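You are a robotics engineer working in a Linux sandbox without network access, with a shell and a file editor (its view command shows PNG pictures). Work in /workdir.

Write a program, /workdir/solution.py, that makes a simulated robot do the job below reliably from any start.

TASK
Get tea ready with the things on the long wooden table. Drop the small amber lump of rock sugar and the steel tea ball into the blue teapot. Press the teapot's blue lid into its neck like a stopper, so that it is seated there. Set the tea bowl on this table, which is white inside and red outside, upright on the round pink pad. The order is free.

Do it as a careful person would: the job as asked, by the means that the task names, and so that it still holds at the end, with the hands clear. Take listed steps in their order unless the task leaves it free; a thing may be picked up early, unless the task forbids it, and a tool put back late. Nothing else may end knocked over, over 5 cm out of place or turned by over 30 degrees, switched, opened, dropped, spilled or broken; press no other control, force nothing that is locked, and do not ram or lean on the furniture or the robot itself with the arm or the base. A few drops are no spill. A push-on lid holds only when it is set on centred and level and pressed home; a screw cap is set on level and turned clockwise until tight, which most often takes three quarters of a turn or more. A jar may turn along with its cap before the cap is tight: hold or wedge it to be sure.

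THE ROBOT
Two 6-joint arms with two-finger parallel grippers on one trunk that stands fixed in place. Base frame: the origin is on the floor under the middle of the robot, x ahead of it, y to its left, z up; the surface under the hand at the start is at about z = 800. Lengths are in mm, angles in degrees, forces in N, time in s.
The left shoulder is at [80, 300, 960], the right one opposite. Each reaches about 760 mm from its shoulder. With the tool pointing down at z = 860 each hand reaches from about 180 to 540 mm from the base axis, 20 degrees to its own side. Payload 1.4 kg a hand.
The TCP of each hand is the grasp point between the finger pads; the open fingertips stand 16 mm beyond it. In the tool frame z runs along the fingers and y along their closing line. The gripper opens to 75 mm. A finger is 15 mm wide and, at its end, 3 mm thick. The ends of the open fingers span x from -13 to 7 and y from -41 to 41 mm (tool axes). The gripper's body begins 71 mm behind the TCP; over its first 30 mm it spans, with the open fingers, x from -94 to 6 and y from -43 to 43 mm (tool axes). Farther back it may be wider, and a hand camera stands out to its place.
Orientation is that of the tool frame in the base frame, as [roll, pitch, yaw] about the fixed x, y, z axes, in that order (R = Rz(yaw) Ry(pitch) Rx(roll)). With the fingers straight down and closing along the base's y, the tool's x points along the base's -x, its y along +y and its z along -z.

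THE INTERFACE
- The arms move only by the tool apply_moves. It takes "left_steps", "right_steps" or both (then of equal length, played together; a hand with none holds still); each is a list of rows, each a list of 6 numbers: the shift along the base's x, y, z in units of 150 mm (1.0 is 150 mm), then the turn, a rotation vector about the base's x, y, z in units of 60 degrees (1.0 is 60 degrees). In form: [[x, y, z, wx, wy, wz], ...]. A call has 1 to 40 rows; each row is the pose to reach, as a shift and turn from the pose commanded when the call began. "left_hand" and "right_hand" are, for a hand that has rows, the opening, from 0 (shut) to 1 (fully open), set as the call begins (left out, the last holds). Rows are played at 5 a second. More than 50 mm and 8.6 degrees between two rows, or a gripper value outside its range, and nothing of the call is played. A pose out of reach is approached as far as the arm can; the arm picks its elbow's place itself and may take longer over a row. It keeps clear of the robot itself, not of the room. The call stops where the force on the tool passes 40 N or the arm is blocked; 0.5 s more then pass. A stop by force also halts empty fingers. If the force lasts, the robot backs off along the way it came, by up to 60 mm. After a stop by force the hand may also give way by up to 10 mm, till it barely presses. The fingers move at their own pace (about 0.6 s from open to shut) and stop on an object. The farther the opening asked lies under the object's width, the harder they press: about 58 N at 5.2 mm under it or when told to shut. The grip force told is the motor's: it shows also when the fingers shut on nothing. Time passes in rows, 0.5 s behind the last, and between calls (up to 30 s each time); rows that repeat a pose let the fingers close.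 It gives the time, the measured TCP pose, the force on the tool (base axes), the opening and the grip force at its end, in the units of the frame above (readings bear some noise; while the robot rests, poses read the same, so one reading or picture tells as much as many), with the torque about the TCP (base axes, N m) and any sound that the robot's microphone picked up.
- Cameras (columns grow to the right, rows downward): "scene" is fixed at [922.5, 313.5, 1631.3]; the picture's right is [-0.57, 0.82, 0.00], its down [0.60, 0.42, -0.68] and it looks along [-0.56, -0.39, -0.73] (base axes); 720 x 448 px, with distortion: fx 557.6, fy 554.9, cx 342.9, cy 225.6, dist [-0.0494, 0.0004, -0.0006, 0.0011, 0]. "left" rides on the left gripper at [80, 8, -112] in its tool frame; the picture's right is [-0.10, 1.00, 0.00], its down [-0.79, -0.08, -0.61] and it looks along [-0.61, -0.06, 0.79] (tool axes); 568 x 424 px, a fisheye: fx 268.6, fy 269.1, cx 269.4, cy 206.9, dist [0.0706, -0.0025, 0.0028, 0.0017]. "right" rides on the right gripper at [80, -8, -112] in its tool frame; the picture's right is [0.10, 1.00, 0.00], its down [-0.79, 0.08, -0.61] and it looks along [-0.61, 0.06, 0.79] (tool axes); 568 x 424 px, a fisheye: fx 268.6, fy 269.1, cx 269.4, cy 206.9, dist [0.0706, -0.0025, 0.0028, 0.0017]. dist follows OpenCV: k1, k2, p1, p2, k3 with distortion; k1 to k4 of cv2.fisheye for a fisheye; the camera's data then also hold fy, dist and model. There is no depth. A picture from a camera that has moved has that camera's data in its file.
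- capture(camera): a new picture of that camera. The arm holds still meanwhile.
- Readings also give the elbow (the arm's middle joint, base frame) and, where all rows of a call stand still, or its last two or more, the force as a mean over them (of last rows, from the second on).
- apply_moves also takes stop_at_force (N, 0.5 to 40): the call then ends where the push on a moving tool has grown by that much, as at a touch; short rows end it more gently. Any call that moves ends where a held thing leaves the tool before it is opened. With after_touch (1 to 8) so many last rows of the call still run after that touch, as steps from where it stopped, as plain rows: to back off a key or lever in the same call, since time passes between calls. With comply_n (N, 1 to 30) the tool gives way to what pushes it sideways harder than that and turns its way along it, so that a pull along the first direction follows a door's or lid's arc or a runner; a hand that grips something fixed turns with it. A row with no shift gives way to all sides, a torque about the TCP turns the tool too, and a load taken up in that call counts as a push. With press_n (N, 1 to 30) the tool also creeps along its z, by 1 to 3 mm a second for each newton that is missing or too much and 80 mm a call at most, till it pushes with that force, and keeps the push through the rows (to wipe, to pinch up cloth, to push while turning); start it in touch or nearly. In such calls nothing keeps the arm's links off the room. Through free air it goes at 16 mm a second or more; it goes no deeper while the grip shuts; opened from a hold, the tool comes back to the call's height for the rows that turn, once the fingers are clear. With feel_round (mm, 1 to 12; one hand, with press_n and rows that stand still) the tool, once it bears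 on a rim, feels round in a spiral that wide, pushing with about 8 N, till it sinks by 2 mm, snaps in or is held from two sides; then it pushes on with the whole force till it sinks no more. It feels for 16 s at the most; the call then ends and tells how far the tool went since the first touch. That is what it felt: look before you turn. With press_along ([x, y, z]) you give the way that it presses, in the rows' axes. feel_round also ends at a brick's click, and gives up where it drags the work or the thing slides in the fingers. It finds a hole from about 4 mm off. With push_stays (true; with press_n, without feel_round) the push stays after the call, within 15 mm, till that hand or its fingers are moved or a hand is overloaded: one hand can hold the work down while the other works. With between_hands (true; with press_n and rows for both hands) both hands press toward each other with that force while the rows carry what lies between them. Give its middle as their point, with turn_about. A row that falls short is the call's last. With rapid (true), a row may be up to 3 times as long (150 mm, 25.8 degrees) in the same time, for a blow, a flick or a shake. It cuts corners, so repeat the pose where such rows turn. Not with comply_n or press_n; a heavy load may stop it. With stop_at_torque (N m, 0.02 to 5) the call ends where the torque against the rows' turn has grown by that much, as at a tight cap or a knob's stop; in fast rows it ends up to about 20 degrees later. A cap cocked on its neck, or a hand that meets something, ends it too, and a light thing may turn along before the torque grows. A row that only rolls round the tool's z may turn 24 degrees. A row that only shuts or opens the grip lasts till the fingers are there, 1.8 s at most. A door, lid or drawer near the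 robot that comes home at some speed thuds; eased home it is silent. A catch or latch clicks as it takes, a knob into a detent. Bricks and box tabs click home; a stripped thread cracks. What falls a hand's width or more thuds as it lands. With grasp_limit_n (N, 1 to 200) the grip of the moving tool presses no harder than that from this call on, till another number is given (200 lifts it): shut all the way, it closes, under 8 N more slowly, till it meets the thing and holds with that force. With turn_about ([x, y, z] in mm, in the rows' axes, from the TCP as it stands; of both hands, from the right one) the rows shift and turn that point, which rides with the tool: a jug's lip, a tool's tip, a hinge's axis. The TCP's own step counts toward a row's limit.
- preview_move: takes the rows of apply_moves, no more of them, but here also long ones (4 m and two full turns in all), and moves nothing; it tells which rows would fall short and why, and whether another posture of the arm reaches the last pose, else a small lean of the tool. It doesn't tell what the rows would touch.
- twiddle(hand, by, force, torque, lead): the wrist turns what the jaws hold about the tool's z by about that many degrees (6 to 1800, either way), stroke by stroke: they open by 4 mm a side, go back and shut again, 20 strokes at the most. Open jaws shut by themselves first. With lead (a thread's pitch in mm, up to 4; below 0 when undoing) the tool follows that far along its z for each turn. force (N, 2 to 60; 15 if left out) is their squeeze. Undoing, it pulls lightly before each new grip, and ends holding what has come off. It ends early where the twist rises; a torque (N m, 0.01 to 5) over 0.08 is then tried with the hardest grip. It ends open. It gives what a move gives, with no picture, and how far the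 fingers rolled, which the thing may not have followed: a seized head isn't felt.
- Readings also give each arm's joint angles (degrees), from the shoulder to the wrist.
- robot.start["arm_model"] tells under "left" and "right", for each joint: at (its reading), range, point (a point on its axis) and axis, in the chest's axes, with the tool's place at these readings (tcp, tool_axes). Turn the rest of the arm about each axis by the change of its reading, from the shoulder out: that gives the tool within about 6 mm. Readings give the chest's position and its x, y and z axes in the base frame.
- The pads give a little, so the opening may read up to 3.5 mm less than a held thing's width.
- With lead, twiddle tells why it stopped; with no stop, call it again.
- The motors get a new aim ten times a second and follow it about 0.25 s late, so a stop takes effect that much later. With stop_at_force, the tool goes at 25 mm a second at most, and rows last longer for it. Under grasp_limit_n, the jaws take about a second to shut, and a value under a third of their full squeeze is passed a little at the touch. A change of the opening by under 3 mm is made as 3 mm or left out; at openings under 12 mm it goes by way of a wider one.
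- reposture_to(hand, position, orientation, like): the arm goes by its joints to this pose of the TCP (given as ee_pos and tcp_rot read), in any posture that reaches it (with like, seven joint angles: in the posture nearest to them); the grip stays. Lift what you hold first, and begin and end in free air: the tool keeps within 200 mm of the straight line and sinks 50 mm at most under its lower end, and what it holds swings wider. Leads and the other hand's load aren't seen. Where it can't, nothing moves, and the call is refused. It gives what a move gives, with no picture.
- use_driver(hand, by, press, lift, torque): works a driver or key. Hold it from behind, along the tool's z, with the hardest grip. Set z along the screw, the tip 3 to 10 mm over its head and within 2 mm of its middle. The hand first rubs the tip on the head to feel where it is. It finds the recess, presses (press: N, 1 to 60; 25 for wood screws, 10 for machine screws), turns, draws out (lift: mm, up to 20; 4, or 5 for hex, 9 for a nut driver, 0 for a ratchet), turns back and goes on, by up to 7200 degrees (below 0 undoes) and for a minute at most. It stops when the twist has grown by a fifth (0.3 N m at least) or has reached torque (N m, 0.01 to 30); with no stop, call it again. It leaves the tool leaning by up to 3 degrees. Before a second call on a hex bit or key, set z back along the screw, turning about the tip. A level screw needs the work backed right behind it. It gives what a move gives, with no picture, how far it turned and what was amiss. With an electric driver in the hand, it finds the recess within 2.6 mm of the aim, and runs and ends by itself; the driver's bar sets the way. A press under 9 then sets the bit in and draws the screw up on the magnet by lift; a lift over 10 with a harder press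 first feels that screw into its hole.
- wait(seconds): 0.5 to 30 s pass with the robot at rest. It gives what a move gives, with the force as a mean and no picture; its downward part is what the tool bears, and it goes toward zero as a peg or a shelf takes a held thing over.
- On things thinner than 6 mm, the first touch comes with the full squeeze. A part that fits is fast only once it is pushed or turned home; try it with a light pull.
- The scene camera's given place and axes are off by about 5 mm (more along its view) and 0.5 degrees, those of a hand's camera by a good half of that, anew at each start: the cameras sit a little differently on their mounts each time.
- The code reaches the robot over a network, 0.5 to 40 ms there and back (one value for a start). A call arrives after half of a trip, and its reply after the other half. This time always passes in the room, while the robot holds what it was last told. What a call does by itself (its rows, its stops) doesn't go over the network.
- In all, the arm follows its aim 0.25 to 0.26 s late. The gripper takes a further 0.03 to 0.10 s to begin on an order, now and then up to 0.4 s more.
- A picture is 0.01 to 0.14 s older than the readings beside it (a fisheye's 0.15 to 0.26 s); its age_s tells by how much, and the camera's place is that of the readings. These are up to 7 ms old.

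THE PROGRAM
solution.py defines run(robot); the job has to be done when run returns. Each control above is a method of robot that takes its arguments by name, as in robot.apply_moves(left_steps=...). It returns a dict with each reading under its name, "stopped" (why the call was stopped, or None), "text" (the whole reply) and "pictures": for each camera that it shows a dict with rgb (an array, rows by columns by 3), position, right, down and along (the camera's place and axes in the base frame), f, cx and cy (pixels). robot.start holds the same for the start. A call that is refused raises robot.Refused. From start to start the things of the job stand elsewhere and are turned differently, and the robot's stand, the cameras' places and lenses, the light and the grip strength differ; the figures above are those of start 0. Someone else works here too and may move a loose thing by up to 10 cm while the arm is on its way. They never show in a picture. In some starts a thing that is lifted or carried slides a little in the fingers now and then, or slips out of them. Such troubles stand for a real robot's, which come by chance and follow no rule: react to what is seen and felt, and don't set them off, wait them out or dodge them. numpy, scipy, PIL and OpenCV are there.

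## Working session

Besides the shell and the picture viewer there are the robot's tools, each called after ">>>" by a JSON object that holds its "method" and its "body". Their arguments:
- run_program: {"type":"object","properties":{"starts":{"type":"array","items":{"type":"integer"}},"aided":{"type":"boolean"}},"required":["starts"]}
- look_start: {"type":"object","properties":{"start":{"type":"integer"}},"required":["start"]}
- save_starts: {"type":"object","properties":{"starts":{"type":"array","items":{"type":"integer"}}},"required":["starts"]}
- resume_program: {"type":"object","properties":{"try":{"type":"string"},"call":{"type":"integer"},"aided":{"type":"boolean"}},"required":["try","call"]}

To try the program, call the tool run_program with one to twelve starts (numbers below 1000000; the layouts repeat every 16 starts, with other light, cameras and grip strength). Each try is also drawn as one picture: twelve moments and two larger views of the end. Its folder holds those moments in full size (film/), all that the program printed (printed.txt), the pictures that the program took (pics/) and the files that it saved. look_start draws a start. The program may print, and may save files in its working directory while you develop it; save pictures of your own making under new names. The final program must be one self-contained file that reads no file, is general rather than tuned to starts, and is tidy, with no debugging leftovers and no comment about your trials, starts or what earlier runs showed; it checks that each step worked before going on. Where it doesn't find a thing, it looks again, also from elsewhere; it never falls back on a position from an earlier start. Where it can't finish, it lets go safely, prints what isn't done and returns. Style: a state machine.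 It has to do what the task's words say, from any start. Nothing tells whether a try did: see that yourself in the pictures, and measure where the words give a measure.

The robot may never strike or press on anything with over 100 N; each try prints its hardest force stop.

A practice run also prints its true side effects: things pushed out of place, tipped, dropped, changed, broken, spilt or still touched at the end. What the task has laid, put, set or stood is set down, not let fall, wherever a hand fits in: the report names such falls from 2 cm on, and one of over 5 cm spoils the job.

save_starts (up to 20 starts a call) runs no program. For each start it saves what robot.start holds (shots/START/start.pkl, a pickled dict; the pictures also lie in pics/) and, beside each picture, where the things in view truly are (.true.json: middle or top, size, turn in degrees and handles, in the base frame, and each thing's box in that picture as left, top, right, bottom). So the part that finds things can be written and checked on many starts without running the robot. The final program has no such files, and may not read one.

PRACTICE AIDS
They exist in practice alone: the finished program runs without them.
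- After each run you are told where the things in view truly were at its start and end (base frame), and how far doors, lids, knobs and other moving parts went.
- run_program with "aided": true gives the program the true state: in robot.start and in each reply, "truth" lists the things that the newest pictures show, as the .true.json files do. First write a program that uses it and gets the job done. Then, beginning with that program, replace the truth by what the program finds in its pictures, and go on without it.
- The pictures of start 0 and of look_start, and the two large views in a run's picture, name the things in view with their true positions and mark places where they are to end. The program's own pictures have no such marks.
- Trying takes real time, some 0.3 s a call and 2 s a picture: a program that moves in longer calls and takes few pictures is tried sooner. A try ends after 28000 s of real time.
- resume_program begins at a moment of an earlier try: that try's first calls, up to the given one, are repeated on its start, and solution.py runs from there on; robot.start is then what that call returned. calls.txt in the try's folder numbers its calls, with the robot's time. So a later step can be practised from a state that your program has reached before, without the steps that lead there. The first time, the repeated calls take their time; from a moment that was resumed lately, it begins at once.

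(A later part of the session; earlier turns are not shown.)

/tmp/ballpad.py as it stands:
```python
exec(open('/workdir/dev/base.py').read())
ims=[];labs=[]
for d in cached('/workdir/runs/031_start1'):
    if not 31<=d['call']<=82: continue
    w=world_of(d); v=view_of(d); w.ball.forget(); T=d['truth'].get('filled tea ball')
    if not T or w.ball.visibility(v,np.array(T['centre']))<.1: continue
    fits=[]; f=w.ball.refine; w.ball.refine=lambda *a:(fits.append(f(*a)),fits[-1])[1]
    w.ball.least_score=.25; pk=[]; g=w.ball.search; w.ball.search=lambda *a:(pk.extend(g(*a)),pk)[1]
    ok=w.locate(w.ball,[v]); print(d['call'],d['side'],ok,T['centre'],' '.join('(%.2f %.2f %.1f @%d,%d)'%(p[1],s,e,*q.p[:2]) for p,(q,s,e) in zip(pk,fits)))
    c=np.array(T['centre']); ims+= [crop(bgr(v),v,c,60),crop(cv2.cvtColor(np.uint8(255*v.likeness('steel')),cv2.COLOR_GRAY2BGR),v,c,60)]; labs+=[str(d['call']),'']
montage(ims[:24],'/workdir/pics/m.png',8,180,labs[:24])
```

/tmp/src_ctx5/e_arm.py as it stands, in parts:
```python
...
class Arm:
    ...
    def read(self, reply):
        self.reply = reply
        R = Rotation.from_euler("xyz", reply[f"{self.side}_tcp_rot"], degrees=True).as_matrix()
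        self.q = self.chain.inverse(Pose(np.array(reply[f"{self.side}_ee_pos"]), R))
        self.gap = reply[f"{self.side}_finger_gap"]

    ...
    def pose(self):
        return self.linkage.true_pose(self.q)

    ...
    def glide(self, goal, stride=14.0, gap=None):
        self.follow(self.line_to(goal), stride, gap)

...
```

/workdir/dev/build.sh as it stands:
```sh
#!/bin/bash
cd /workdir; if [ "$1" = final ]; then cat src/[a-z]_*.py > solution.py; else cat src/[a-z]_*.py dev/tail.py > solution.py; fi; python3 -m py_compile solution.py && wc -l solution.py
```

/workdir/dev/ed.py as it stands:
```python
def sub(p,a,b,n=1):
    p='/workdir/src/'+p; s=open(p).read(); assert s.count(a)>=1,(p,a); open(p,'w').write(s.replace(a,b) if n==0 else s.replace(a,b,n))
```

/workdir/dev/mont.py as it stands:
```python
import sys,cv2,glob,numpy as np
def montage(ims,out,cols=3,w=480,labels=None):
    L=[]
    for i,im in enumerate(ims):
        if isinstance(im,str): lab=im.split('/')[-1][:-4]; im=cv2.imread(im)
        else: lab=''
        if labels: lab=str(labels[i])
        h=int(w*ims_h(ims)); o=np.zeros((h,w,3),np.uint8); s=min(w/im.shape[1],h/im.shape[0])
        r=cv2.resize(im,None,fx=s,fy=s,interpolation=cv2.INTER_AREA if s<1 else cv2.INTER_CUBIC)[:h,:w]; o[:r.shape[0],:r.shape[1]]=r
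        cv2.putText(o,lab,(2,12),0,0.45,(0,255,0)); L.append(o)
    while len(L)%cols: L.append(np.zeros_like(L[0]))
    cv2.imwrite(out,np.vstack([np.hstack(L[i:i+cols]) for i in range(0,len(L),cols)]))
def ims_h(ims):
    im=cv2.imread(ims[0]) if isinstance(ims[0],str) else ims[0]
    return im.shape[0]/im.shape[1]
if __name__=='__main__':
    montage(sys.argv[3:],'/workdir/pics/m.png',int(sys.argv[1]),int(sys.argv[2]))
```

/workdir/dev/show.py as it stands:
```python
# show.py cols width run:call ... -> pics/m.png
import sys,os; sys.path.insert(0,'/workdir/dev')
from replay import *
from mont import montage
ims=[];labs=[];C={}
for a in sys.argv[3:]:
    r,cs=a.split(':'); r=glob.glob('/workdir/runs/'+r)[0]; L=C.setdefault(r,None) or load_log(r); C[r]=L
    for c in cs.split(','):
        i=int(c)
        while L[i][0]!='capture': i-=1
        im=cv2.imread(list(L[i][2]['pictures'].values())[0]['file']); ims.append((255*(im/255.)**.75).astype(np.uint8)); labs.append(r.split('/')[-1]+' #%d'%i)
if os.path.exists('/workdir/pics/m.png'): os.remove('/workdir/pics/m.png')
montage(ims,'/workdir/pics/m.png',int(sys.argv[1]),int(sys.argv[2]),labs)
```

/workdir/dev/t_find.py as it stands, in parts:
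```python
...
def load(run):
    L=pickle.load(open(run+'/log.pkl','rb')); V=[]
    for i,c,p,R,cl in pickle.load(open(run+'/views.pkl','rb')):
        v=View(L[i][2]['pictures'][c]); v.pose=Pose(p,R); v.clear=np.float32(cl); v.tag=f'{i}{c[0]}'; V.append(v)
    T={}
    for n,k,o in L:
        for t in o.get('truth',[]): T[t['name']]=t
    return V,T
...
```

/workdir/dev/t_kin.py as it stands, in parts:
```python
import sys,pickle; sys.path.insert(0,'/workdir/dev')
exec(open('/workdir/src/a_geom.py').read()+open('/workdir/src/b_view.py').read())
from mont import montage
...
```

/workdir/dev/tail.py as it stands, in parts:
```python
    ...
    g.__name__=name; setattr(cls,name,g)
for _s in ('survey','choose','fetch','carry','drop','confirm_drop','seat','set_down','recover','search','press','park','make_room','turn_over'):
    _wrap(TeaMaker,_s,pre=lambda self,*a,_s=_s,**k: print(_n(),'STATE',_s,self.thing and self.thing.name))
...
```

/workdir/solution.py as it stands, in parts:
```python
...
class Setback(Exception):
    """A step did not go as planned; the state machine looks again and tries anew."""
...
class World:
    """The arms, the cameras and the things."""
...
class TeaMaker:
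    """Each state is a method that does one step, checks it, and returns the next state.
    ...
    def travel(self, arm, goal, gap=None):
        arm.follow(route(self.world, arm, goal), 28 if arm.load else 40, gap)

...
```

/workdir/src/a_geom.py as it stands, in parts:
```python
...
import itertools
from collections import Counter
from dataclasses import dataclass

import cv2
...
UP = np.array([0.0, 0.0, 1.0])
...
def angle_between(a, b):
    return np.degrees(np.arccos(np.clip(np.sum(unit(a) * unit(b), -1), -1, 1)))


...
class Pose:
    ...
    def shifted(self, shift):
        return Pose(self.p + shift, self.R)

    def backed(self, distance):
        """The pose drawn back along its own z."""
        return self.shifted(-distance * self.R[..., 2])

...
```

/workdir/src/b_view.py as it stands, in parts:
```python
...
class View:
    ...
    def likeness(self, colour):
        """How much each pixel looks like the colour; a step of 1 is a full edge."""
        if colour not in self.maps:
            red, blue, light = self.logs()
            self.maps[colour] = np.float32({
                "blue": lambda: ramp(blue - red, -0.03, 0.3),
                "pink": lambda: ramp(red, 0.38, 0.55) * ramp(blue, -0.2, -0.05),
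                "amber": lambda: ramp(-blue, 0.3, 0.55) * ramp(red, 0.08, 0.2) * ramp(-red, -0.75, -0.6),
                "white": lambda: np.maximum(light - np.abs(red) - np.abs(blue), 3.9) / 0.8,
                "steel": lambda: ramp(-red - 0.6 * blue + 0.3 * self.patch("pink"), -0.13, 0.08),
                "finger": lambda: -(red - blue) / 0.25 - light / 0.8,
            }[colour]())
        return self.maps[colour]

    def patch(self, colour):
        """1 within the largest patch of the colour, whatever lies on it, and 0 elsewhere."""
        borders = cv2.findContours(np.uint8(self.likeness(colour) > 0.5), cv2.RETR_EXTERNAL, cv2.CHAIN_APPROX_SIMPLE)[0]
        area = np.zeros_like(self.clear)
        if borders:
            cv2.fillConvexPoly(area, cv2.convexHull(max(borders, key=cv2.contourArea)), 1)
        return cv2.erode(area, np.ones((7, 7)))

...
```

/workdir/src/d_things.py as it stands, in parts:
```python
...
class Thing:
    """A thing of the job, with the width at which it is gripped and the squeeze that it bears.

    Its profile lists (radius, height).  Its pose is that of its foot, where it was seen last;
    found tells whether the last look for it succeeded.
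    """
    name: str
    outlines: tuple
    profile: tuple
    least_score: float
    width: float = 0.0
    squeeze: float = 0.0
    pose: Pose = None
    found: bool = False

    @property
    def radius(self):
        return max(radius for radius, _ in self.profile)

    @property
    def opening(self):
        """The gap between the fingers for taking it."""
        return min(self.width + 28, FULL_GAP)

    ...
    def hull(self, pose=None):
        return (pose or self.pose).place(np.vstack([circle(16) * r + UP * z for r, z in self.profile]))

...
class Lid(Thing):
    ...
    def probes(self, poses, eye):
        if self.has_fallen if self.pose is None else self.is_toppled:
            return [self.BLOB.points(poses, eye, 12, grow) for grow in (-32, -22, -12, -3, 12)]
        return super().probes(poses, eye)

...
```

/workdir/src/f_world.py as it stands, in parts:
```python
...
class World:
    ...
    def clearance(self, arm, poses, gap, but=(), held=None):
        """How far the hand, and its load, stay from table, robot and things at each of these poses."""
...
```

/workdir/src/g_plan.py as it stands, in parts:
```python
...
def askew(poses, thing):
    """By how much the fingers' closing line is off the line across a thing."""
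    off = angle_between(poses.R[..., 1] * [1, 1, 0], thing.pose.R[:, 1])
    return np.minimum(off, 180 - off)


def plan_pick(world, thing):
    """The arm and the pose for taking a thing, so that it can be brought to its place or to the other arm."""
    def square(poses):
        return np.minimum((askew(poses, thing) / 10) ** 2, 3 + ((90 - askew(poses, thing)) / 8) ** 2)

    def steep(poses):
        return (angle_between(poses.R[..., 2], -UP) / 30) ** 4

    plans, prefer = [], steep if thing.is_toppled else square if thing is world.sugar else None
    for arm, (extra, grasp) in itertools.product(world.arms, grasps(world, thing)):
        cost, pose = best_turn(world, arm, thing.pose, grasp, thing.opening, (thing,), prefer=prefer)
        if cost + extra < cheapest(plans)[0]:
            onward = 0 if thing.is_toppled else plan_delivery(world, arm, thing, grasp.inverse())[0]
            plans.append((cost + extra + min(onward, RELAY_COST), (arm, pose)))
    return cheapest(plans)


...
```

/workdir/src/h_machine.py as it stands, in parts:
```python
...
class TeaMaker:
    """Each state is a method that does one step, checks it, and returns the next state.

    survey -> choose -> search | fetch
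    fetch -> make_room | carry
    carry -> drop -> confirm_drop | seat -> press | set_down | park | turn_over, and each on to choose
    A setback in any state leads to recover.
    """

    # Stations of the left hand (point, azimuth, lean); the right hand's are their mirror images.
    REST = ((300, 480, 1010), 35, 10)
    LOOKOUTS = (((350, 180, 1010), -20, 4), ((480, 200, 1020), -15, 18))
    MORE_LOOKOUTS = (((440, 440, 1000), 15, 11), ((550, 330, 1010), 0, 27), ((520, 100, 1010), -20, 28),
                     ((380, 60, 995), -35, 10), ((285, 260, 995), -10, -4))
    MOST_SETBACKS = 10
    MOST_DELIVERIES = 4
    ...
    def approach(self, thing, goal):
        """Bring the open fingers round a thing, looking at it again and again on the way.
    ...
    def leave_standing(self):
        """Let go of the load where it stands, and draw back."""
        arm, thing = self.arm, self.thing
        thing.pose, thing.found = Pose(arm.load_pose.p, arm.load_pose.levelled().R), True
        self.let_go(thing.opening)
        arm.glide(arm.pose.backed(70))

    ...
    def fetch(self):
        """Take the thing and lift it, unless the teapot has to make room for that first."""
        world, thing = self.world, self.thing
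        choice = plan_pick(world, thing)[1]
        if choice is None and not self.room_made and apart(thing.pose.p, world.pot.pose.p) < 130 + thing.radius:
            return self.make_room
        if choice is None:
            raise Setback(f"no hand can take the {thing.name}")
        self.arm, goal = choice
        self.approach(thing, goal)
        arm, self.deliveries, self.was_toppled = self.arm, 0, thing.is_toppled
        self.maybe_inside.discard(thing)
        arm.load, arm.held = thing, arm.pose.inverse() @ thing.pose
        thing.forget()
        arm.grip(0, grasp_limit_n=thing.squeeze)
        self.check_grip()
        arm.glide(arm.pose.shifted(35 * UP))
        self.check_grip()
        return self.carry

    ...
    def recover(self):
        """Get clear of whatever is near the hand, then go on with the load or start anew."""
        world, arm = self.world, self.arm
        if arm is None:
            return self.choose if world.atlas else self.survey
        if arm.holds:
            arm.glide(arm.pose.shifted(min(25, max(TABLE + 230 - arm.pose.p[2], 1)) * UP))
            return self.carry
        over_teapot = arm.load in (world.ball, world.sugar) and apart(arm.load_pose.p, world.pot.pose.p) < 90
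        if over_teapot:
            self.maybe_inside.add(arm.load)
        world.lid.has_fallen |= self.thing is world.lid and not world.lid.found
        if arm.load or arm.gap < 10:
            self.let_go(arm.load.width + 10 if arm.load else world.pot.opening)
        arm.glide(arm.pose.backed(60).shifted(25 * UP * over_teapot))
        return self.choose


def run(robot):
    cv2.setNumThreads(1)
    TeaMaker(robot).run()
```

View /workdir/pics/m.png

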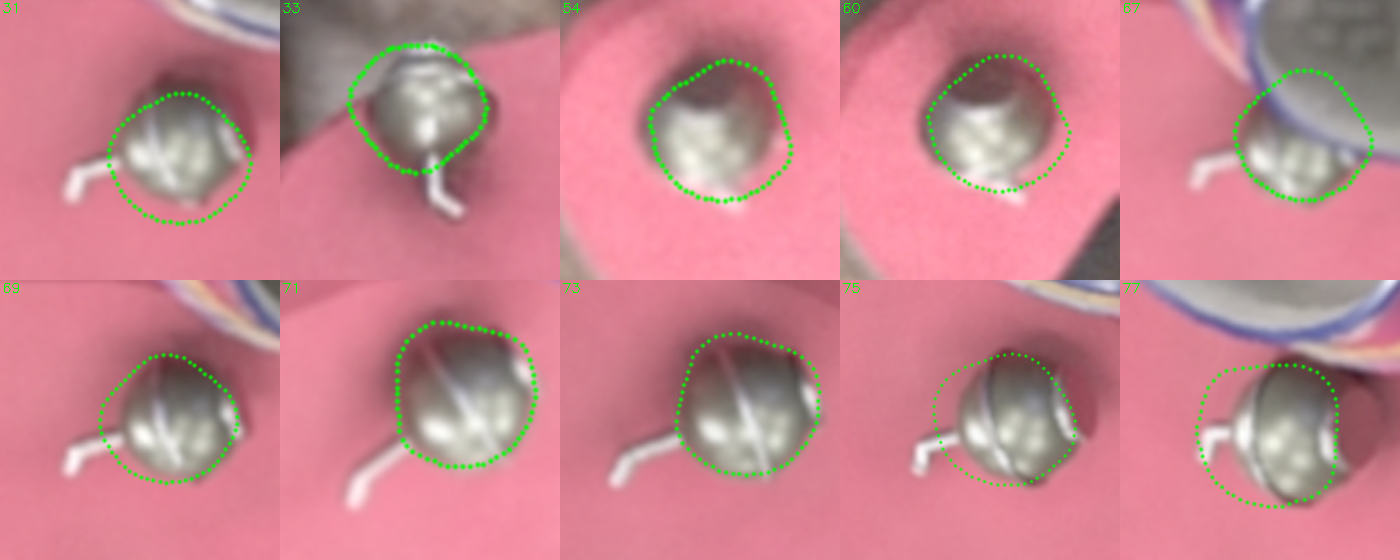

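```bash
cd /workdir && python3 - <<'E'
exec(open('/workdir/dev/ed.py').read())
sub('b_view.py','''0.3 * self.patch("pink")''','''0.42 * self.patch("pink")''')
E
python3 dev/t_loc.py 'tea ball' '01[567]_*' 2>&1 | tail -4;  python3 /tmp/ballpad.py | grep -v False
```

```text
('tea ball', False, 0) {'ok': 32, 'WRONG': 1}
('tea ball', False, 1) {'ok': 32, 'WRONG': 1}
('tea ball', True, 0) {'ok': 13}
('tea ball', True, 1) {'ok': 13}
31 right True [615.0, -127.0, 833.0] (0.83 0.42 1.0 @613,-117)
33 scene True [615.0, -127.0, 833.0] (0.69 0.53 1.0 @604,-115)
34 scene True [615.0, -127.0, 833.0] (0.69 0.48 1.0 @605,-114)
38 left True [615.0, -127.0, 833.0] (0.28 0.33 0.3 @688,29) (0.26 0.11 0.6 @430,146) (0.25 0.22 0.6 @564,57)
40 left True [615.0, -127.0, 833.0] (0.33 0.37 0.3 @560,56) (0.29 0.53 0.3 @565,53)
50 scene True [615.0, -127.0, 833.0] (0.69 0.47 1.0 @605,-114)
52 left True [615.0, -127.0, 833.0] (0.27 0.35 1.0 @556,97) (0.26 0.33 1.0 @307,94)
54 left True [615.0, -127.0, 833.0] (0.82 0.57 1.0 @612,-118)
60 left True [615.0, -127.0, 833.0] (0.80 0.45 1.0 @611,-117)
62 left True [615.0, -127.0, 833.0] (0.33 0.30 0.7 @610,-110) (0.29 0.28 0.7 @661,-275) (0.27 0.39 0.5 @692,-288) (0.26 0.27 0.8 @631,-133)
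67 right True [615.0, -127.0, 833.0] (0.68 0.80 0.4 @607,-115) (0.41 0.92 0.4 @607,-115)
69 right True [615.0, -127.0, 833.0] (0.83 0.47 1.0 @609,-119)
71 right True [615.0, -127.0, 833.0] (0.82 0.53 1.0 @606,-115) (0.51 0.53 1.0 @605,-117)
73 right True [615.0, -127.0, 833.0] (0.83 0.53 1.0 @606,-116)
75 right True [615.0, -127.0, 833.0] (0.83 0.33 1.0 @611,-114)
77 right True [615.0, -127.0, 833.0] (0.77 0.41 0.7 @605,-116)
```

```bash
cd /workdir && python3 - <<'E'
exec(open('/workdir/dev/ed.py').read())
sub('a_geom.py','''from collections import Counter
''','''from collections import Counter
from contextlib import suppress
''')
sub('h_machine.py','''    A setback in any state leads to recover.
''','''    A setback in any state leads to recover, and from there on to choose | carry | give_up.
''')
sub('h_machine.py','''        if arm.holds:
            arm.glide(arm.pose.shifted(min(25,''','''        if arm.holds and self.setbacks[self.thing] > self.MOST_SETBACKS:
            return self.give_up
        if arm.holds:
            arm.glide(arm.pose.shifted(min(25,''')
sub('h_machine.py','''        arm.glide(arm.pose.backed(60).shifted(25 * UP * over_teapot))
        return self.choose
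''','''        arm.glide(arm.pose.backed(60).shifted(25 * UP * over_teapot))
        return self.choose

    def give_up(self):
        """Lower the load onto whatever is below it, and leave it there."""
        arm, shifts = self.arm, -np.outer(np.arange(0, 400, 2), UP)
        room = self.world.clearance(arm, arm.pose.shifted(shifts), arm.gap, (arm.load,), arm.load.hull(arm.held))
        with suppress(Setback):
            arm.glide(arm.pose.shifted(shifts[np.argmax(room < 1)]), 5)
        self.leave_standing()
        return self.choose
''')
sub('d_things.py','''        if self.has_fallen if self.pose is None else self.is_toppled:
''','''        may_be_toppled = self.has_fallen if self.pose is None else self.is_toppled
        if may_be_toppled:
''')
E
sed -i "s/'make_room','turn_over')/'make_room','turn_over','give_up')/" dev/tail.py; dev/build.sh
```

```text
1766 solution.py
```

>>> {"method": "run_program", "body": {"starts": [66,67,68,69,70,71]}}

```text
start 66: the program ran to its end; ended at 192 s after 113 calls; force stops 0; side effects: none; picture: runs/035_start66/film.png
truly, at the start (base frame, mm): rock sugar lump middle [438.0, 73.0, 808.0], turned 68.0 degrees; teapot middle [466.0, -118.0, 858.0], turned -96.0 degrees; filled tea ball middle [292.0, 78.0, 832.0], turned 172.0 degrees; teapot lid middle [571.0, -446.0, 827.0], turned -96.0 degrees; tea bowl middle [318.0, -95.0, 827.0], turned 86.0 degrees; quilted pot pad middle [740.0, -215.0, 807.0]
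truly, at the end (base frame, mm): teapot middle [466.0, -117.0, 858.0], turned -96.0 degrees; teapot lid middle [465.0, -115.0, 931.0], turned -56.0 degrees; tea bowl middle [728.0, -217.0, 842.0], turned 37.0 degrees; quilted pot pad middle [740.0, -215.0, 807.0]
#113 END calls 114 cpu 32 MB 325

start 67: the program ran to its end; ended at 197 s after 113 calls; force stops 0; side effects: none; picture: runs/035_start67/film.png
truly, at the start (base frame, mm): rock sugar lump middle [587.0, 213.0, 808.0], turned 61.0 degrees; teapot middle [446.0, 46.0, 858.0], turned 89.0 degrees; filled tea ball middle [477.0, 294.0, 832.0], turned -102.0 degrees; teapot lid middle [451.0, -220.0, 827.0], turned -122.0 degrees; tea bowl middle [290.0, 90.0, 827.0], turned 90.0 degrees; quilted pot pad middle [690.0, -15.0, 807.0]
truly, at the end (base frame, mm): teapot middle [445.0, 45.0, 858.0], turned 87.0 degrees; filled tea ball middle [483.0, 31.0, 833.0], turned -137.0 degrees; teapot lid middle [445.0, 43.0, 931.0], turned -93.0 degrees; tea bowl middle [691.0, -23.0, 842.0], turned 32.0 degrees; quilted pot pad middle [690.0, -15.0, 807.0]
#113 END calls 114 cpu 33 MB 339

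start 68: the program ran to its end; ended at 210 s after 120 calls; force stops 0; side effects: none; picture: runs/035_start68/film.png
truly, at the start (base frame, mm): rock sugar lump middle [656.0, 36.0, 808.0], turned 118.0 degrees; teapot middle [520.0, -254.0, 858.0], turned 90.0 degrees; filled tea ball middle [424.0, -67.0, 832.0], turned 21.0 degrees; teapot lid middle [416.0, -463.0, 827.0], turned -119.0 degrees; tea bowl middle [390.0, -258.0, 827.0], turned 90.0 degrees; quilted pot pad middle [790.0, -265.0, 807.0]
truly, at the end (base frame, mm): rock sugar lump middle [525.0, -230.0, 815.0], turned 177.0 degrees; teapot middle [520.0, -254.0, 858.0], turned 90.0 degrees; teapot lid middle [521.0, -258.0, 931.0], turned -88.0 degrees; tea bowl middle [762.0, -262.0, 842.0], turned 113.0 degrees; quilted pot pad middle [790.0, -265.0, 807.0]
#37 Setback: the sugar lies at another angle
#42 Setback: the sugar lies at another angle
#120 END calls 121 cpu 36 MB 364

start 69: the program ran to its end; ended at 215 s after 128 calls; force stops 0; side effects: none; picture: runs/035_start69/film.png
truly, at the start (base frame, mm): rock sugar lump middle [477.0, 270.0, 808.0], turned -93.0 degrees; teapot middle [420.0, 29.0, 858.0], turned 90.0 degrees; filled tea ball middle [399.0, 262.0, 832.0], turned 36.0 degrees; teapot lid middle [445.0, -259.0, 827.0], turned 44.0 degrees; tea bowl middle [269.0, -73.0, 827.0], turned 171.0 degrees; quilted pot pad middle [690.0, -65.0, 807.0]
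truly, at the end (base frame, mm): teapot middle [420.0, 29.0, 858.0], turned 90.0 degrees; filled tea ball middle [455.0, 18.0, 837.0], turned 16.0 degrees; teapot lid middle [421.0, 27.0, 931.0], turned 84.0 degrees; tea bowl middle [684.0, -63.0, 842.0], turned 178.0 degrees; quilted pot pad middle [690.0, -65.0, 807.0]
#100 Setback: the tea bowl has moved
#128 END calls 129 cpu 35 MB 340

start 70: the program ran to its end; ended at 198 s after 118 calls; force stops 0; side effects: none; picture: runs/035_start70/film.png
truly, at the start (base frame, mm): rock sugar lump middle [595.0, 346.0, 808.0], turned -85.0 degrees; teapot middle [435.0, 153.0, 858.0], turned 96.0 degrees; filled tea ball middle [478.0, 320.0, 832.0], turned -176.0 degrees; teapot lid middle [400.0, -214.0, 827.0], turned 36.0 degrees; tea bowl middle [290.0, 125.0, 827.0], turned 90.0 degrees; quilted pot pad middle [690.0, 35.0, 807.0]
truly, at the end (base frame, mm): teapot middle [435.0, 153.0, 858.0], turned 96.0 degrees; teapot lid middle [436.0, 149.0, 931.0], turned 66.0 degrees; tea bowl middle [694.0, 28.0, 842.0], turned 145.0 degrees; quilted pot pad middle [690.0, 35.0, 807.0]
#118 END calls 119 cpu 31 MB 346

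start 71: the program ran to its end; ended at 186 s after 103 calls; force stops 0; side effects: none; picture: runs/035_start71/film.png
truly, at the start (base frame, mm): rock sugar lump middle [382.0, 350.0, 808.0], turned 149.0 degrees; teapot middle [420.0, 193.0, 858.0], turned 90.0 degrees; filled tea ball middle [367.0, 425.0, 832.0], turned -147.0 degrees; teapot lid middle [437.0, -163.0, 827.0], turned 58.0 degrees; tea bowl middle [276.0, 150.0, 827.0], turned 2.0 degrees; quilted pot pad middle [690.0, 35.0, 807.0]
truly, at the end (base frame, mm): teapot middle [420.0, 192.0, 858.0], turned 90.0 degrees; teapot lid middle [423.0, 189.0, 931.0], turned 93.0 degrees; tea bowl middle [673.0, 42.0, 842.0], turned 52.0 degrees; quilted pot pad middle [690.0, 35.0, 807.0]
#103 END calls 104 cpu 31 MB 346
```

```bash
cd /workdir; cp -r src old/src_ctx7a; sed -n 1,70p runs/035_start68/trace.txt | cut -c1-200
```

```text
#0 STATE survey None
   #13 locate pad 5 True [ 789.3 -267.5  799.3]   (0.75 0.61 2.7)
   #13 locate teapot 5 True [ 521.9 -259.3  800.4]   (0.46 0.61 9.8)
   #13 locate tea bowl 5 True [ 392.2 -258.8  799.7]   (0.86 0.94 2.5)
   #13 locate lid 5 True [ 418.4 -465.6  800.2]   (0.80 0.67 2.9)
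   #13 locate sugar 5 True [659.8  34.1 800.1]   (0.78 0.84 3.4)
   #13 locate tea ball 5 True [427.3 -68.5 799.1]   (0.59 0.71 4.8)
#13 STATE choose None
#14 STATE fetch tea ball
   #16 locate tea ball 1 True [425.7 -68.  800.2]  [-1.6  0.5  1.1] (K 0.60 1.0) (0.64 0.65 1.0)
   #18 locate tea ball 1 True [426.3 -69.  799.9]  [ 0.6 -0.9 -0.3] (K 0.63 1.0) (0.66 0.57 1.0)
   #20 locate tea ball 1 True [425.8 -69.4 800.3]  [-0.5 -0.4  0.4] (K 0.53 1.0) (0.66 0.42 1.0)
   #21 grip right 0 -> 38.8 16.3 [422.8 -70.5 818.4] lean 8
#22 STATE carry tea ball
#23 STATE drop tea ball
   #25 locate teapot 1 True [ 520.9 -260.5  800.2]  [-1.  -1.2 -0.2] (K 0.61 2.1) (0.40 0.65 2.1)
   #28 locate teapot 1 True [ 520.8 -260.2  800.3]  [-0.1  0.3  0.1] (K 0.53 1.6) (0.60 0.26 0.6 @585,-248) (0.54 0.53 1.7)
  #29 !! None ['heard: thud']
   #29 grip right 48.8 -> 48.7 0.1 [ 517.4 -262.1  922.1] lean 20
#31 STATE confirm_drop tea ball
   #34 locate tea ball 2 False    
#34 STATE choose tea ball
#35 STATE fetch sugar
   #37 locate sugar 1 True [663.1  27.5 800.5]  [ 3.3 -6.6  0.4] (K 0.37 1.0)
Setback: the sugar lies at another angle
#37 STATE recover sugar
#38 STATE choose sugar
#40 STATE fetch sugar
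   #42 locate sugar 1 True [657.8  33.8 799.9]  [-5.3  6.3 -0.6] (K 0.63 1.0) (0.72 0.60 1.0)
Setback: the sugar lies at another angle
#42 STATE recover sugar
#43 STATE choose sugar
#45 STATE fetch sugar
   #47 locate sugar 1 True [656.7  32.1 799.5]  [-1.1 -1.7 -0.4] (K 0.82 1.0) (0.83 0.82 1.0)
   #48 settled [ 0.5 -3.  -0.5 -0.1  0.2 -0.2]
   #49 locate sugar 1 True [656.4  32.  799.6]  [-0.3 -0.1  0.1] (K 0.85 1.0) (0.83 0.85 1.0)
   #51 locate sugar 1 True [651.3  29.  800.8]  [-5.1 -3.   1.3] (K 0.92 1.0) (0.83 0.88 1.0) (0.83 0.85 1.0) (0.51 0.85 1.0)
   #52 grip right 0 -> 24.5 7.4 [651.6  28.3 815.6] lean 48
#53 STATE carry sugar
#54 STATE drop sugar
   #56 locate teapot 1 True [ 520.9 -260.4  800.2]  [ 0.1 -0.1 -0.1] (K 0.67 2.1)
   #59 locate teapot 1 True [ 520.6 -260.4  800.7]  [-0.3 -0.   0.5] (K 0.60 2.0) (0.47 0.55 2.0)
   #60 grip right 34.2 -> 34.4 0.0 [ 520.9 -260.3  923.5] lean 20
#62 STATE confirm_drop sugar
   #65 locate sugar 2 False    
#65 STATE choose sugar
#66 STATE fetch lid
   #68 locate lid 1 True [ 416.6 -465.   800.5]  [-1.8  0.5  0.3] (K 0.67 1.0) (0.79 0.62 1.0)
   #69 settled [ 1.1 -2.  -2.3 -0.1 -0.2  0.1]
   #70 locate lid 1 True [ 416.2 -464.4  800.7]  [-0.4  0.6  0.2] (K 0.43 1.0) (0.79 0.52 1.0)
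   #72 locate lid 1 True [ 415.2 -464.5  800. ]  [-0.9 -0.1 -0.7] (K 0.56 0.9) (0.68 0.43 0.8)
   #74 grip right 0 -> 20.8 58.9 [ 413.3 -463.2  846.3] lean 22
#75 STATE carry lid
   #76 load None [-1.5  0.9  0.7 -0.1 -4.   0.1] at [ 416.1 -464.6  832.9] tilt 3.8 fits 0.76 0.73 0.67 0.22 0.30
#76 STATE seat lid
   #78 locate teapot 1 True [ 520.  -260.4  800.7]  [-0.6 -0.   0. ] (K 0.58 1.4) (0.64 0.62 0.5 @559,-254)
   #78 load None [ 1.2 -0.2 -1.3  0.4  1.7 -0.1] at [ 519.7 -260.7  948.2] tilt 1.4 fits 0.82 0.86 0.31 0.67 0.33
   #80 locate teapot 1 True [ 520.1 -260.4  800.1]  [ 0.1  0.1 -0.6] (K 0.50 1.0) (0.53 0.39 0.5 @565,-251)
   #80 load None [ 0.2  0.  -0.3  0.1  0.2 -0. ] at [ 518.3 -260.3  927.8] tilt 0.4 fits 0.73 0.73 0.28 0.18 0.25
   #83 locate teapot 1 True [ 519.9 -260.4  800.7]  [-0.3 -0.1  0.6] (K 0.45 1.0) (0.49 0.38 0.4 @569,-257)
   #83 load None [ 0.1 -0.1 -0.2 -0.1  0.4 -0. ] at [ 517.9 -259.4  918.2] tilt 0.7 fits 0.65 0.69 0.31 0.35 0.38
   #86 locate teapot 1 True [ 519.8 -260.4  800.6]  [-0.  -0.  -0.1] (K 0.46 1.0) (0.35 0.31 0.6 @575,-259)
   #86 load None [-2.1  0.2  1.4  0.2  2.3 -0.1] at [ 522.4 -259.4  906.1] tilt 1.6 fits 0.51 0.34 0.23 0.23 0.17
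#86 STATE press lid
  #87 !! stopped in row 8 (right hand): the arm was blocked; the commanded pose is now the measured one []
   #88 exert [  3.4   0.4 -38. ] felt [-2.7 -0.3 30.4] moved [-0.8  0.  -0.7 -0.1 -0.1  0.1]
  #89 !! stopped in row 8 (right hand): the arm was blocked; the commanded pose is now the measured one []
   #90 exert [  3.4   0.4 -38. ] felt [-2.7 -0.3 30.4] moved [ 0.9 -0.2 -0.4 -0.   0.   0.1]
   #91 load None [-0.6 -0.   0.2  0.1 -0.7 -0. ] at [ 523.2 -259.6  905.5] tilt 0.8 fits 0.49 0.25 0.41 0.28 0.09
   #92 grip right 48 -> 48.0 0.0 [ 518.3 -260.6  950.8] lean 21
```

View /workdir/runs/035_start68/film.png

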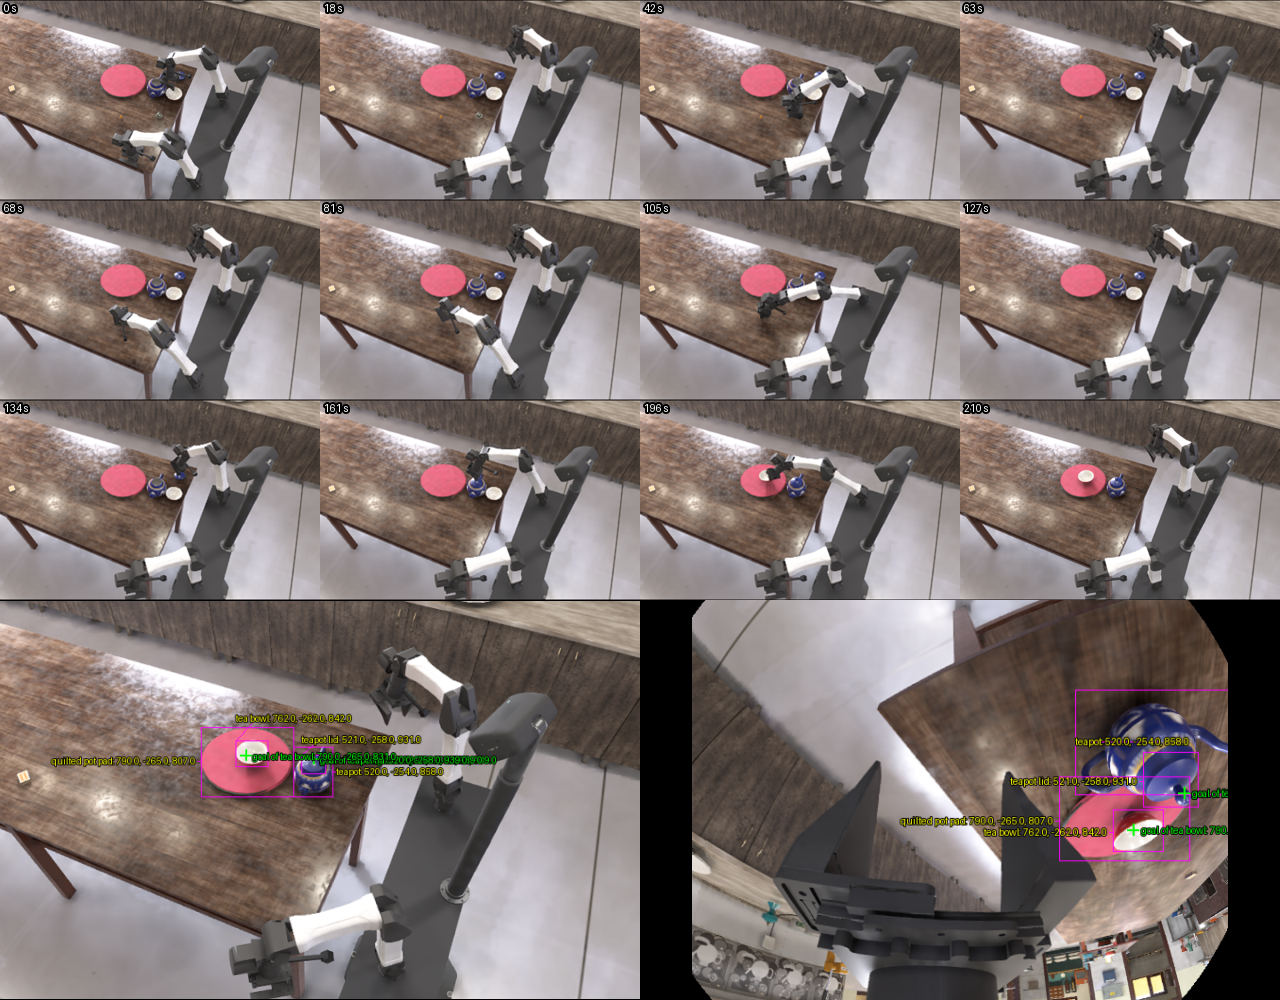

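```bash
cd /workdir && python3 dev/show.py 3 480 035_start68:37,42,47,49,51
```

```text
(no output)
```

View /workdir/pics/m.png

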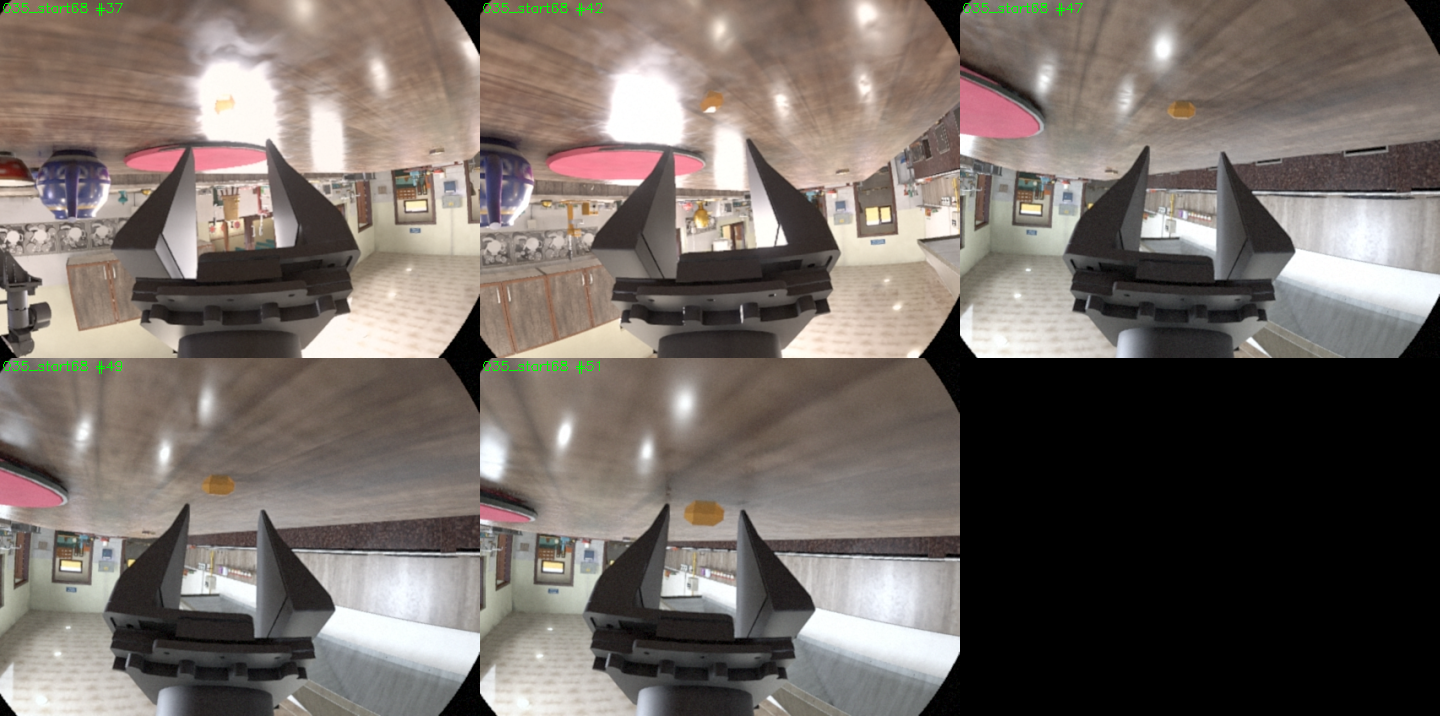

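```bash
cd /workdir && python3 - <<'E'
exec(open('/workdir/dev/ed.py').read())
sub('g_plan.py','''    """The arm and the pose for taking a thing, so that it can be brought to its place or to the other arm."""
    def square(poses):
        return np.minimum((askew(poses, thing) / 10) ** 2, 3 + ((90 - askew(poses, thing)) / 8) ** 2)

    def steep(poses):
        return (angle_between(poses.R[..., 2], -UP) / 30) ** 4

    plans, prefer = [], steep if thing.is_toppled else square if thing is world.sugar else None
''','''    """The arm and the pose for taking a thing, so that it can be brought to its place or to the other arm.

    From the third try on, the poses that were tried before are shunned.
    """
    def prefer(poses):
        cost = sum(2 * (angle_between(poses.R[..., 0], pose.R[:, 0]) < 20) for pose in thing.tried[1:])
        if thing.is_toppled:
            return cost + (angle_between(poses.R[..., 2], -UP) / 30) ** 4
        if thing is world.sugar:
            return cost + np.minimum((askew(poses, thing) / 10) ** 2, 3 + ((90 - askew(poses, thing)) / 8) ** 2)
        return cost

    plans = []
''')
sub('a_geom.py','from dataclasses import dataclass','from dataclasses import dataclass, field')
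sub('d_things.py','''    found tells whether the last look for it succeeded.
''','''    found tells whether the last look for it succeeded, and tried lists the tool's poses for taking it so far.
''')
sub('d_things.py','''    found: bool = False
''','''    found: bool = False
    tried: list = field(default_factory=list)
''')
sub('h_machine.py','''        self.arm, goal = choice
        self.approach(thing, goal)
''','''        self.arm, goal = choice
        thing.tried.append(goal)
        self.approach(thing, goal)
''')
E
cat dev/inject.py; cat dev/t_plan.py; grep -h "Setback\|is not in" runs/02[7-9]_*/printed.txt runs/03[025]_*/printed.txt | sed 's/^#[0-9]* //' | sort | uniq -c | sort -rn
```

```text
# ---- dev only: lose the load part way through the first carry of chosen things ----
_rng=np.random.default_rng(int(abs(__import__('os').getpid())))
_todo={'tea ball':1,'sugar':1,'lid':1,'tea bowl':1}
_follow=Arm.follow
def _lossy(self,path,stride,gap=None):
    if self.load and stride==28 and _todo.get(self.load.name) and len(path)>6:
        _todo[self.load.name]-=1; n=int(len(path)*_rng.uniform(.15,.95))+1
        _follow(self,path[:max(n,2)],stride,gap); print(_n(),'INJECT',self.load.name,'at',self.load_pose.p)
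        self.play([self.aim]*3,self.gap+9); self.play([self.aim]*6,0)
        raise Setback('injected loss')
    _follow(self,path,stride,gap)
Arm.follow=_lossy
exec(open('/workdir/dev/base.py').read())
N=['quilted pot pad','teapot','tea bowl','teapot lid','rock sugar lump','filled tea ball']
class Fake:
    def __init__(s,st): s.start=st
def desc(arm,pose):
    q=arm.chain.inverse(pose); return 'lean %2.0f yaw %3.0f roll %4.0f slack %2.0f'%(angle_between(pose.R[:,2],-UP),q[4],q[5],arm.chain.slack(q))
def layout(i):
    w=World(Fake(start(i))); T=truth(i)
    for k in range(i+16,76,16): T={**truth(k),**T}
    for th,n in zip(w.things,N): th.pose=Pose(np.r_[T[n]['centre'][:2],TABLE],about(2,T[n].get('yaw',0)))
    return w
def go(w,i,only=None):
    for th in (w.ball,w.sugar,w.lid,w.bowl):
        t0=time.time()
        if not only or th.name in only:
            ch=plan_pick(w,th)[1]
            if ch is None: print(i,'nopick',th.pose.p); continue
            arm,pose=ch
            held=pose.inverse()@th.pose
            c,p2=plan_delivery(w,arm,th,held); tag=''
            if p2 is None: c,p2=plan_parking(w,arm,th,held); tag='PARK'
            end=(p2@held).place([0,0,th.outlines[0].height if th in (w.ball,w.sugar) else 0])
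            print(i,'%-8s'%th.name,arm.side[0],desc(arm,pose),'room %3.0f'%w.clearance(arm,pose[None],th.opening,(th,))[0],'| cost %.1f'%c,desc(arm,p2),(end-(w.pad if th is w.bowl else w.pot).pose.p).round(0),tag,'%.1fs'%(time.time()-t0),flush=True)
        if th is w.lid: th.pose=Pose(w.pot.seat,np.eye(3))
        elif th is not w.bowl: th.pose=None
if __name__=='__main__':
    for i in map(int,sys.argv[1:]): go(layout(i),i)
      3 Setback: the tea bowl has moved
      3 Setback: the lid has moved
      2 Setback: the sugar lies at another angle
      1 Setback: the tea bowl does not sit right
      1 Setback: the tea ball has moved
      1 Setback: the right arm has stopped: stopped in row 18 (right hand): the held thing left the tool
      1 Setback: the lid does not sit right
      1 Setback: the left arm has stopped: stopped in row 5 (left hand): the held thing left the tool
      1 Setback: the left arm has stopped: stopped in row 13 (left hand): the held thing left the tool
```

```bash
cd /workdir && cat > dev/x_giveup.py <<'E'

# ---- dev only: the bowl can be neither delivered nor parked, the sugar is never seen ----
def _no(self):
    self.travel(self.arm,self.arm.pose.shifted(np.array([0,0,6.])))
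    raise Setback('injected')
TeaMaker.set_down=TeaMaker.park=_no
_locate=World.locate
World.locate=lambda self,t,*a,**k: False if t is self.sugar else _locate(self,t,*a,**k)
E
dev/build.sh && cat dev/x_giveup.py >> solution.py
```

```text
1773 solution.py
```

>>> {"method": "run_program", "body": {"starts": [1,4], "aided": true}}

```text
start 1: the program ran to its end; ended at 439 s after 256 calls; force stops 0; side effects: none; picture: runs/036_start1/film.png
truly, at the start (base frame, mm): rock sugar lump middle [526.0, 119.0, 808.0], turned -22.0 degrees; teapot middle [470.0, -130.0, 858.0], turned 90.0 degrees; filled tea ball middle [427.0, 188.0, 832.0], turned 170.0 degrees; teapot lid middle [489.0, -327.0, 827.0], turned 50.0 degrees; tea bowl middle [337.0, -71.0, 827.0], turned -90.0 degrees; quilted pot pad middle [740.0, -115.0, 807.0]
truly, at the end (base frame, mm): rock sugar lump middle [526.0, 119.0, 808.0], turned -22.0 degrees; teapot middle [470.0, -130.0, 858.0], turned 90.0 degrees; teapot lid middle [468.0, -134.0, 931.0], turned 125.0 degrees; tea bowl middle [346.0, -52.0, 827.0], turned -75.0 degrees; quilted pot pad middle [740.0, -115.0, 807.0]
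#17 Setback: the tea ball has moved
#74 Setback: the sugar is nowhere to be seen
#88 Setback: injected
#91 Setback: injected
#94 Setback: injected
#97 Setback: injected
#100 Setback: injected
#103 Setback: injected
#106 Setback: injected
#109 Setback: injected
#112 Setback: injected
#115 Setback: injected
#118 Setback: injected
#155 Setback: the sugar is nowhere to be seen
#189 Setback: the sugar is nowhere to be seen
#202 Setback: the right arm has stopped: stopped in row 8 (right hand): the held thing left the tool
#256 Not done: the sugar is not known to be in the teapot.
#256 Not done: the tea bowl is not known to be upright on the pad.
#256 END calls 257 cpu 91 MB 361

start 4: the program ran to its end; ended at 346 s after 229 calls; force stops 0; side effects: none; picture: runs/036_start4/film.png
truly, at the start (base frame, mm): rock sugar lump middle [656.0, 36.0, 808.0], turned 118.0 degrees; teapot middle [520.0, -254.0, 858.0], turned 90.0 degrees; filled tea ball middle [424.0, -67.0, 832.0], turned 21.0 degrees; teapot lid middle [416.0, -463.0, 827.0], turned -119.0 degrees; tea bowl middle [390.0, -258.0, 827.0], turned 90.0 degrees; quilted pot pad middle [790.0, -265.0, 807.0]
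truly, at the end (base frame, mm): rock sugar lump middle [656.0, 36.0, 808.0], turned 118.0 degrees; teapot middle [524.0, -316.0, 858.0], turned 92.0 degrees; teapot lid middle [524.0, -320.0, 931.0], turned -89.0 degrees; tea bowl middle [391.0, -263.0, 827.0], turned 88.0 degrees; quilted pot pad middle [790.0, -265.0, 807.0]
#28 Setback: the teapot has moved
#73 Setback: the sugar is nowhere to be seen
#88 Setback: injected
#91 Setback: injected
#94 Setback: injected
#97 Setback: injected
#100 Setback: injected
#103 Setback: injected
#106 Setback: injected
#109 Setback: injected
#112 Setback: injected
#115 Setback: injected
#118 Setback: injected
#155 Setback: the sugar is nowhere to be seen
#189 Setback: the sugar is nowhere to be seen
#229 Not done: the sugar is not known to be in the teapot.
#229 Not done: the tea bowl is not known to be upright on the pad.
#229 END calls 230 cpu 63 MB 353
```

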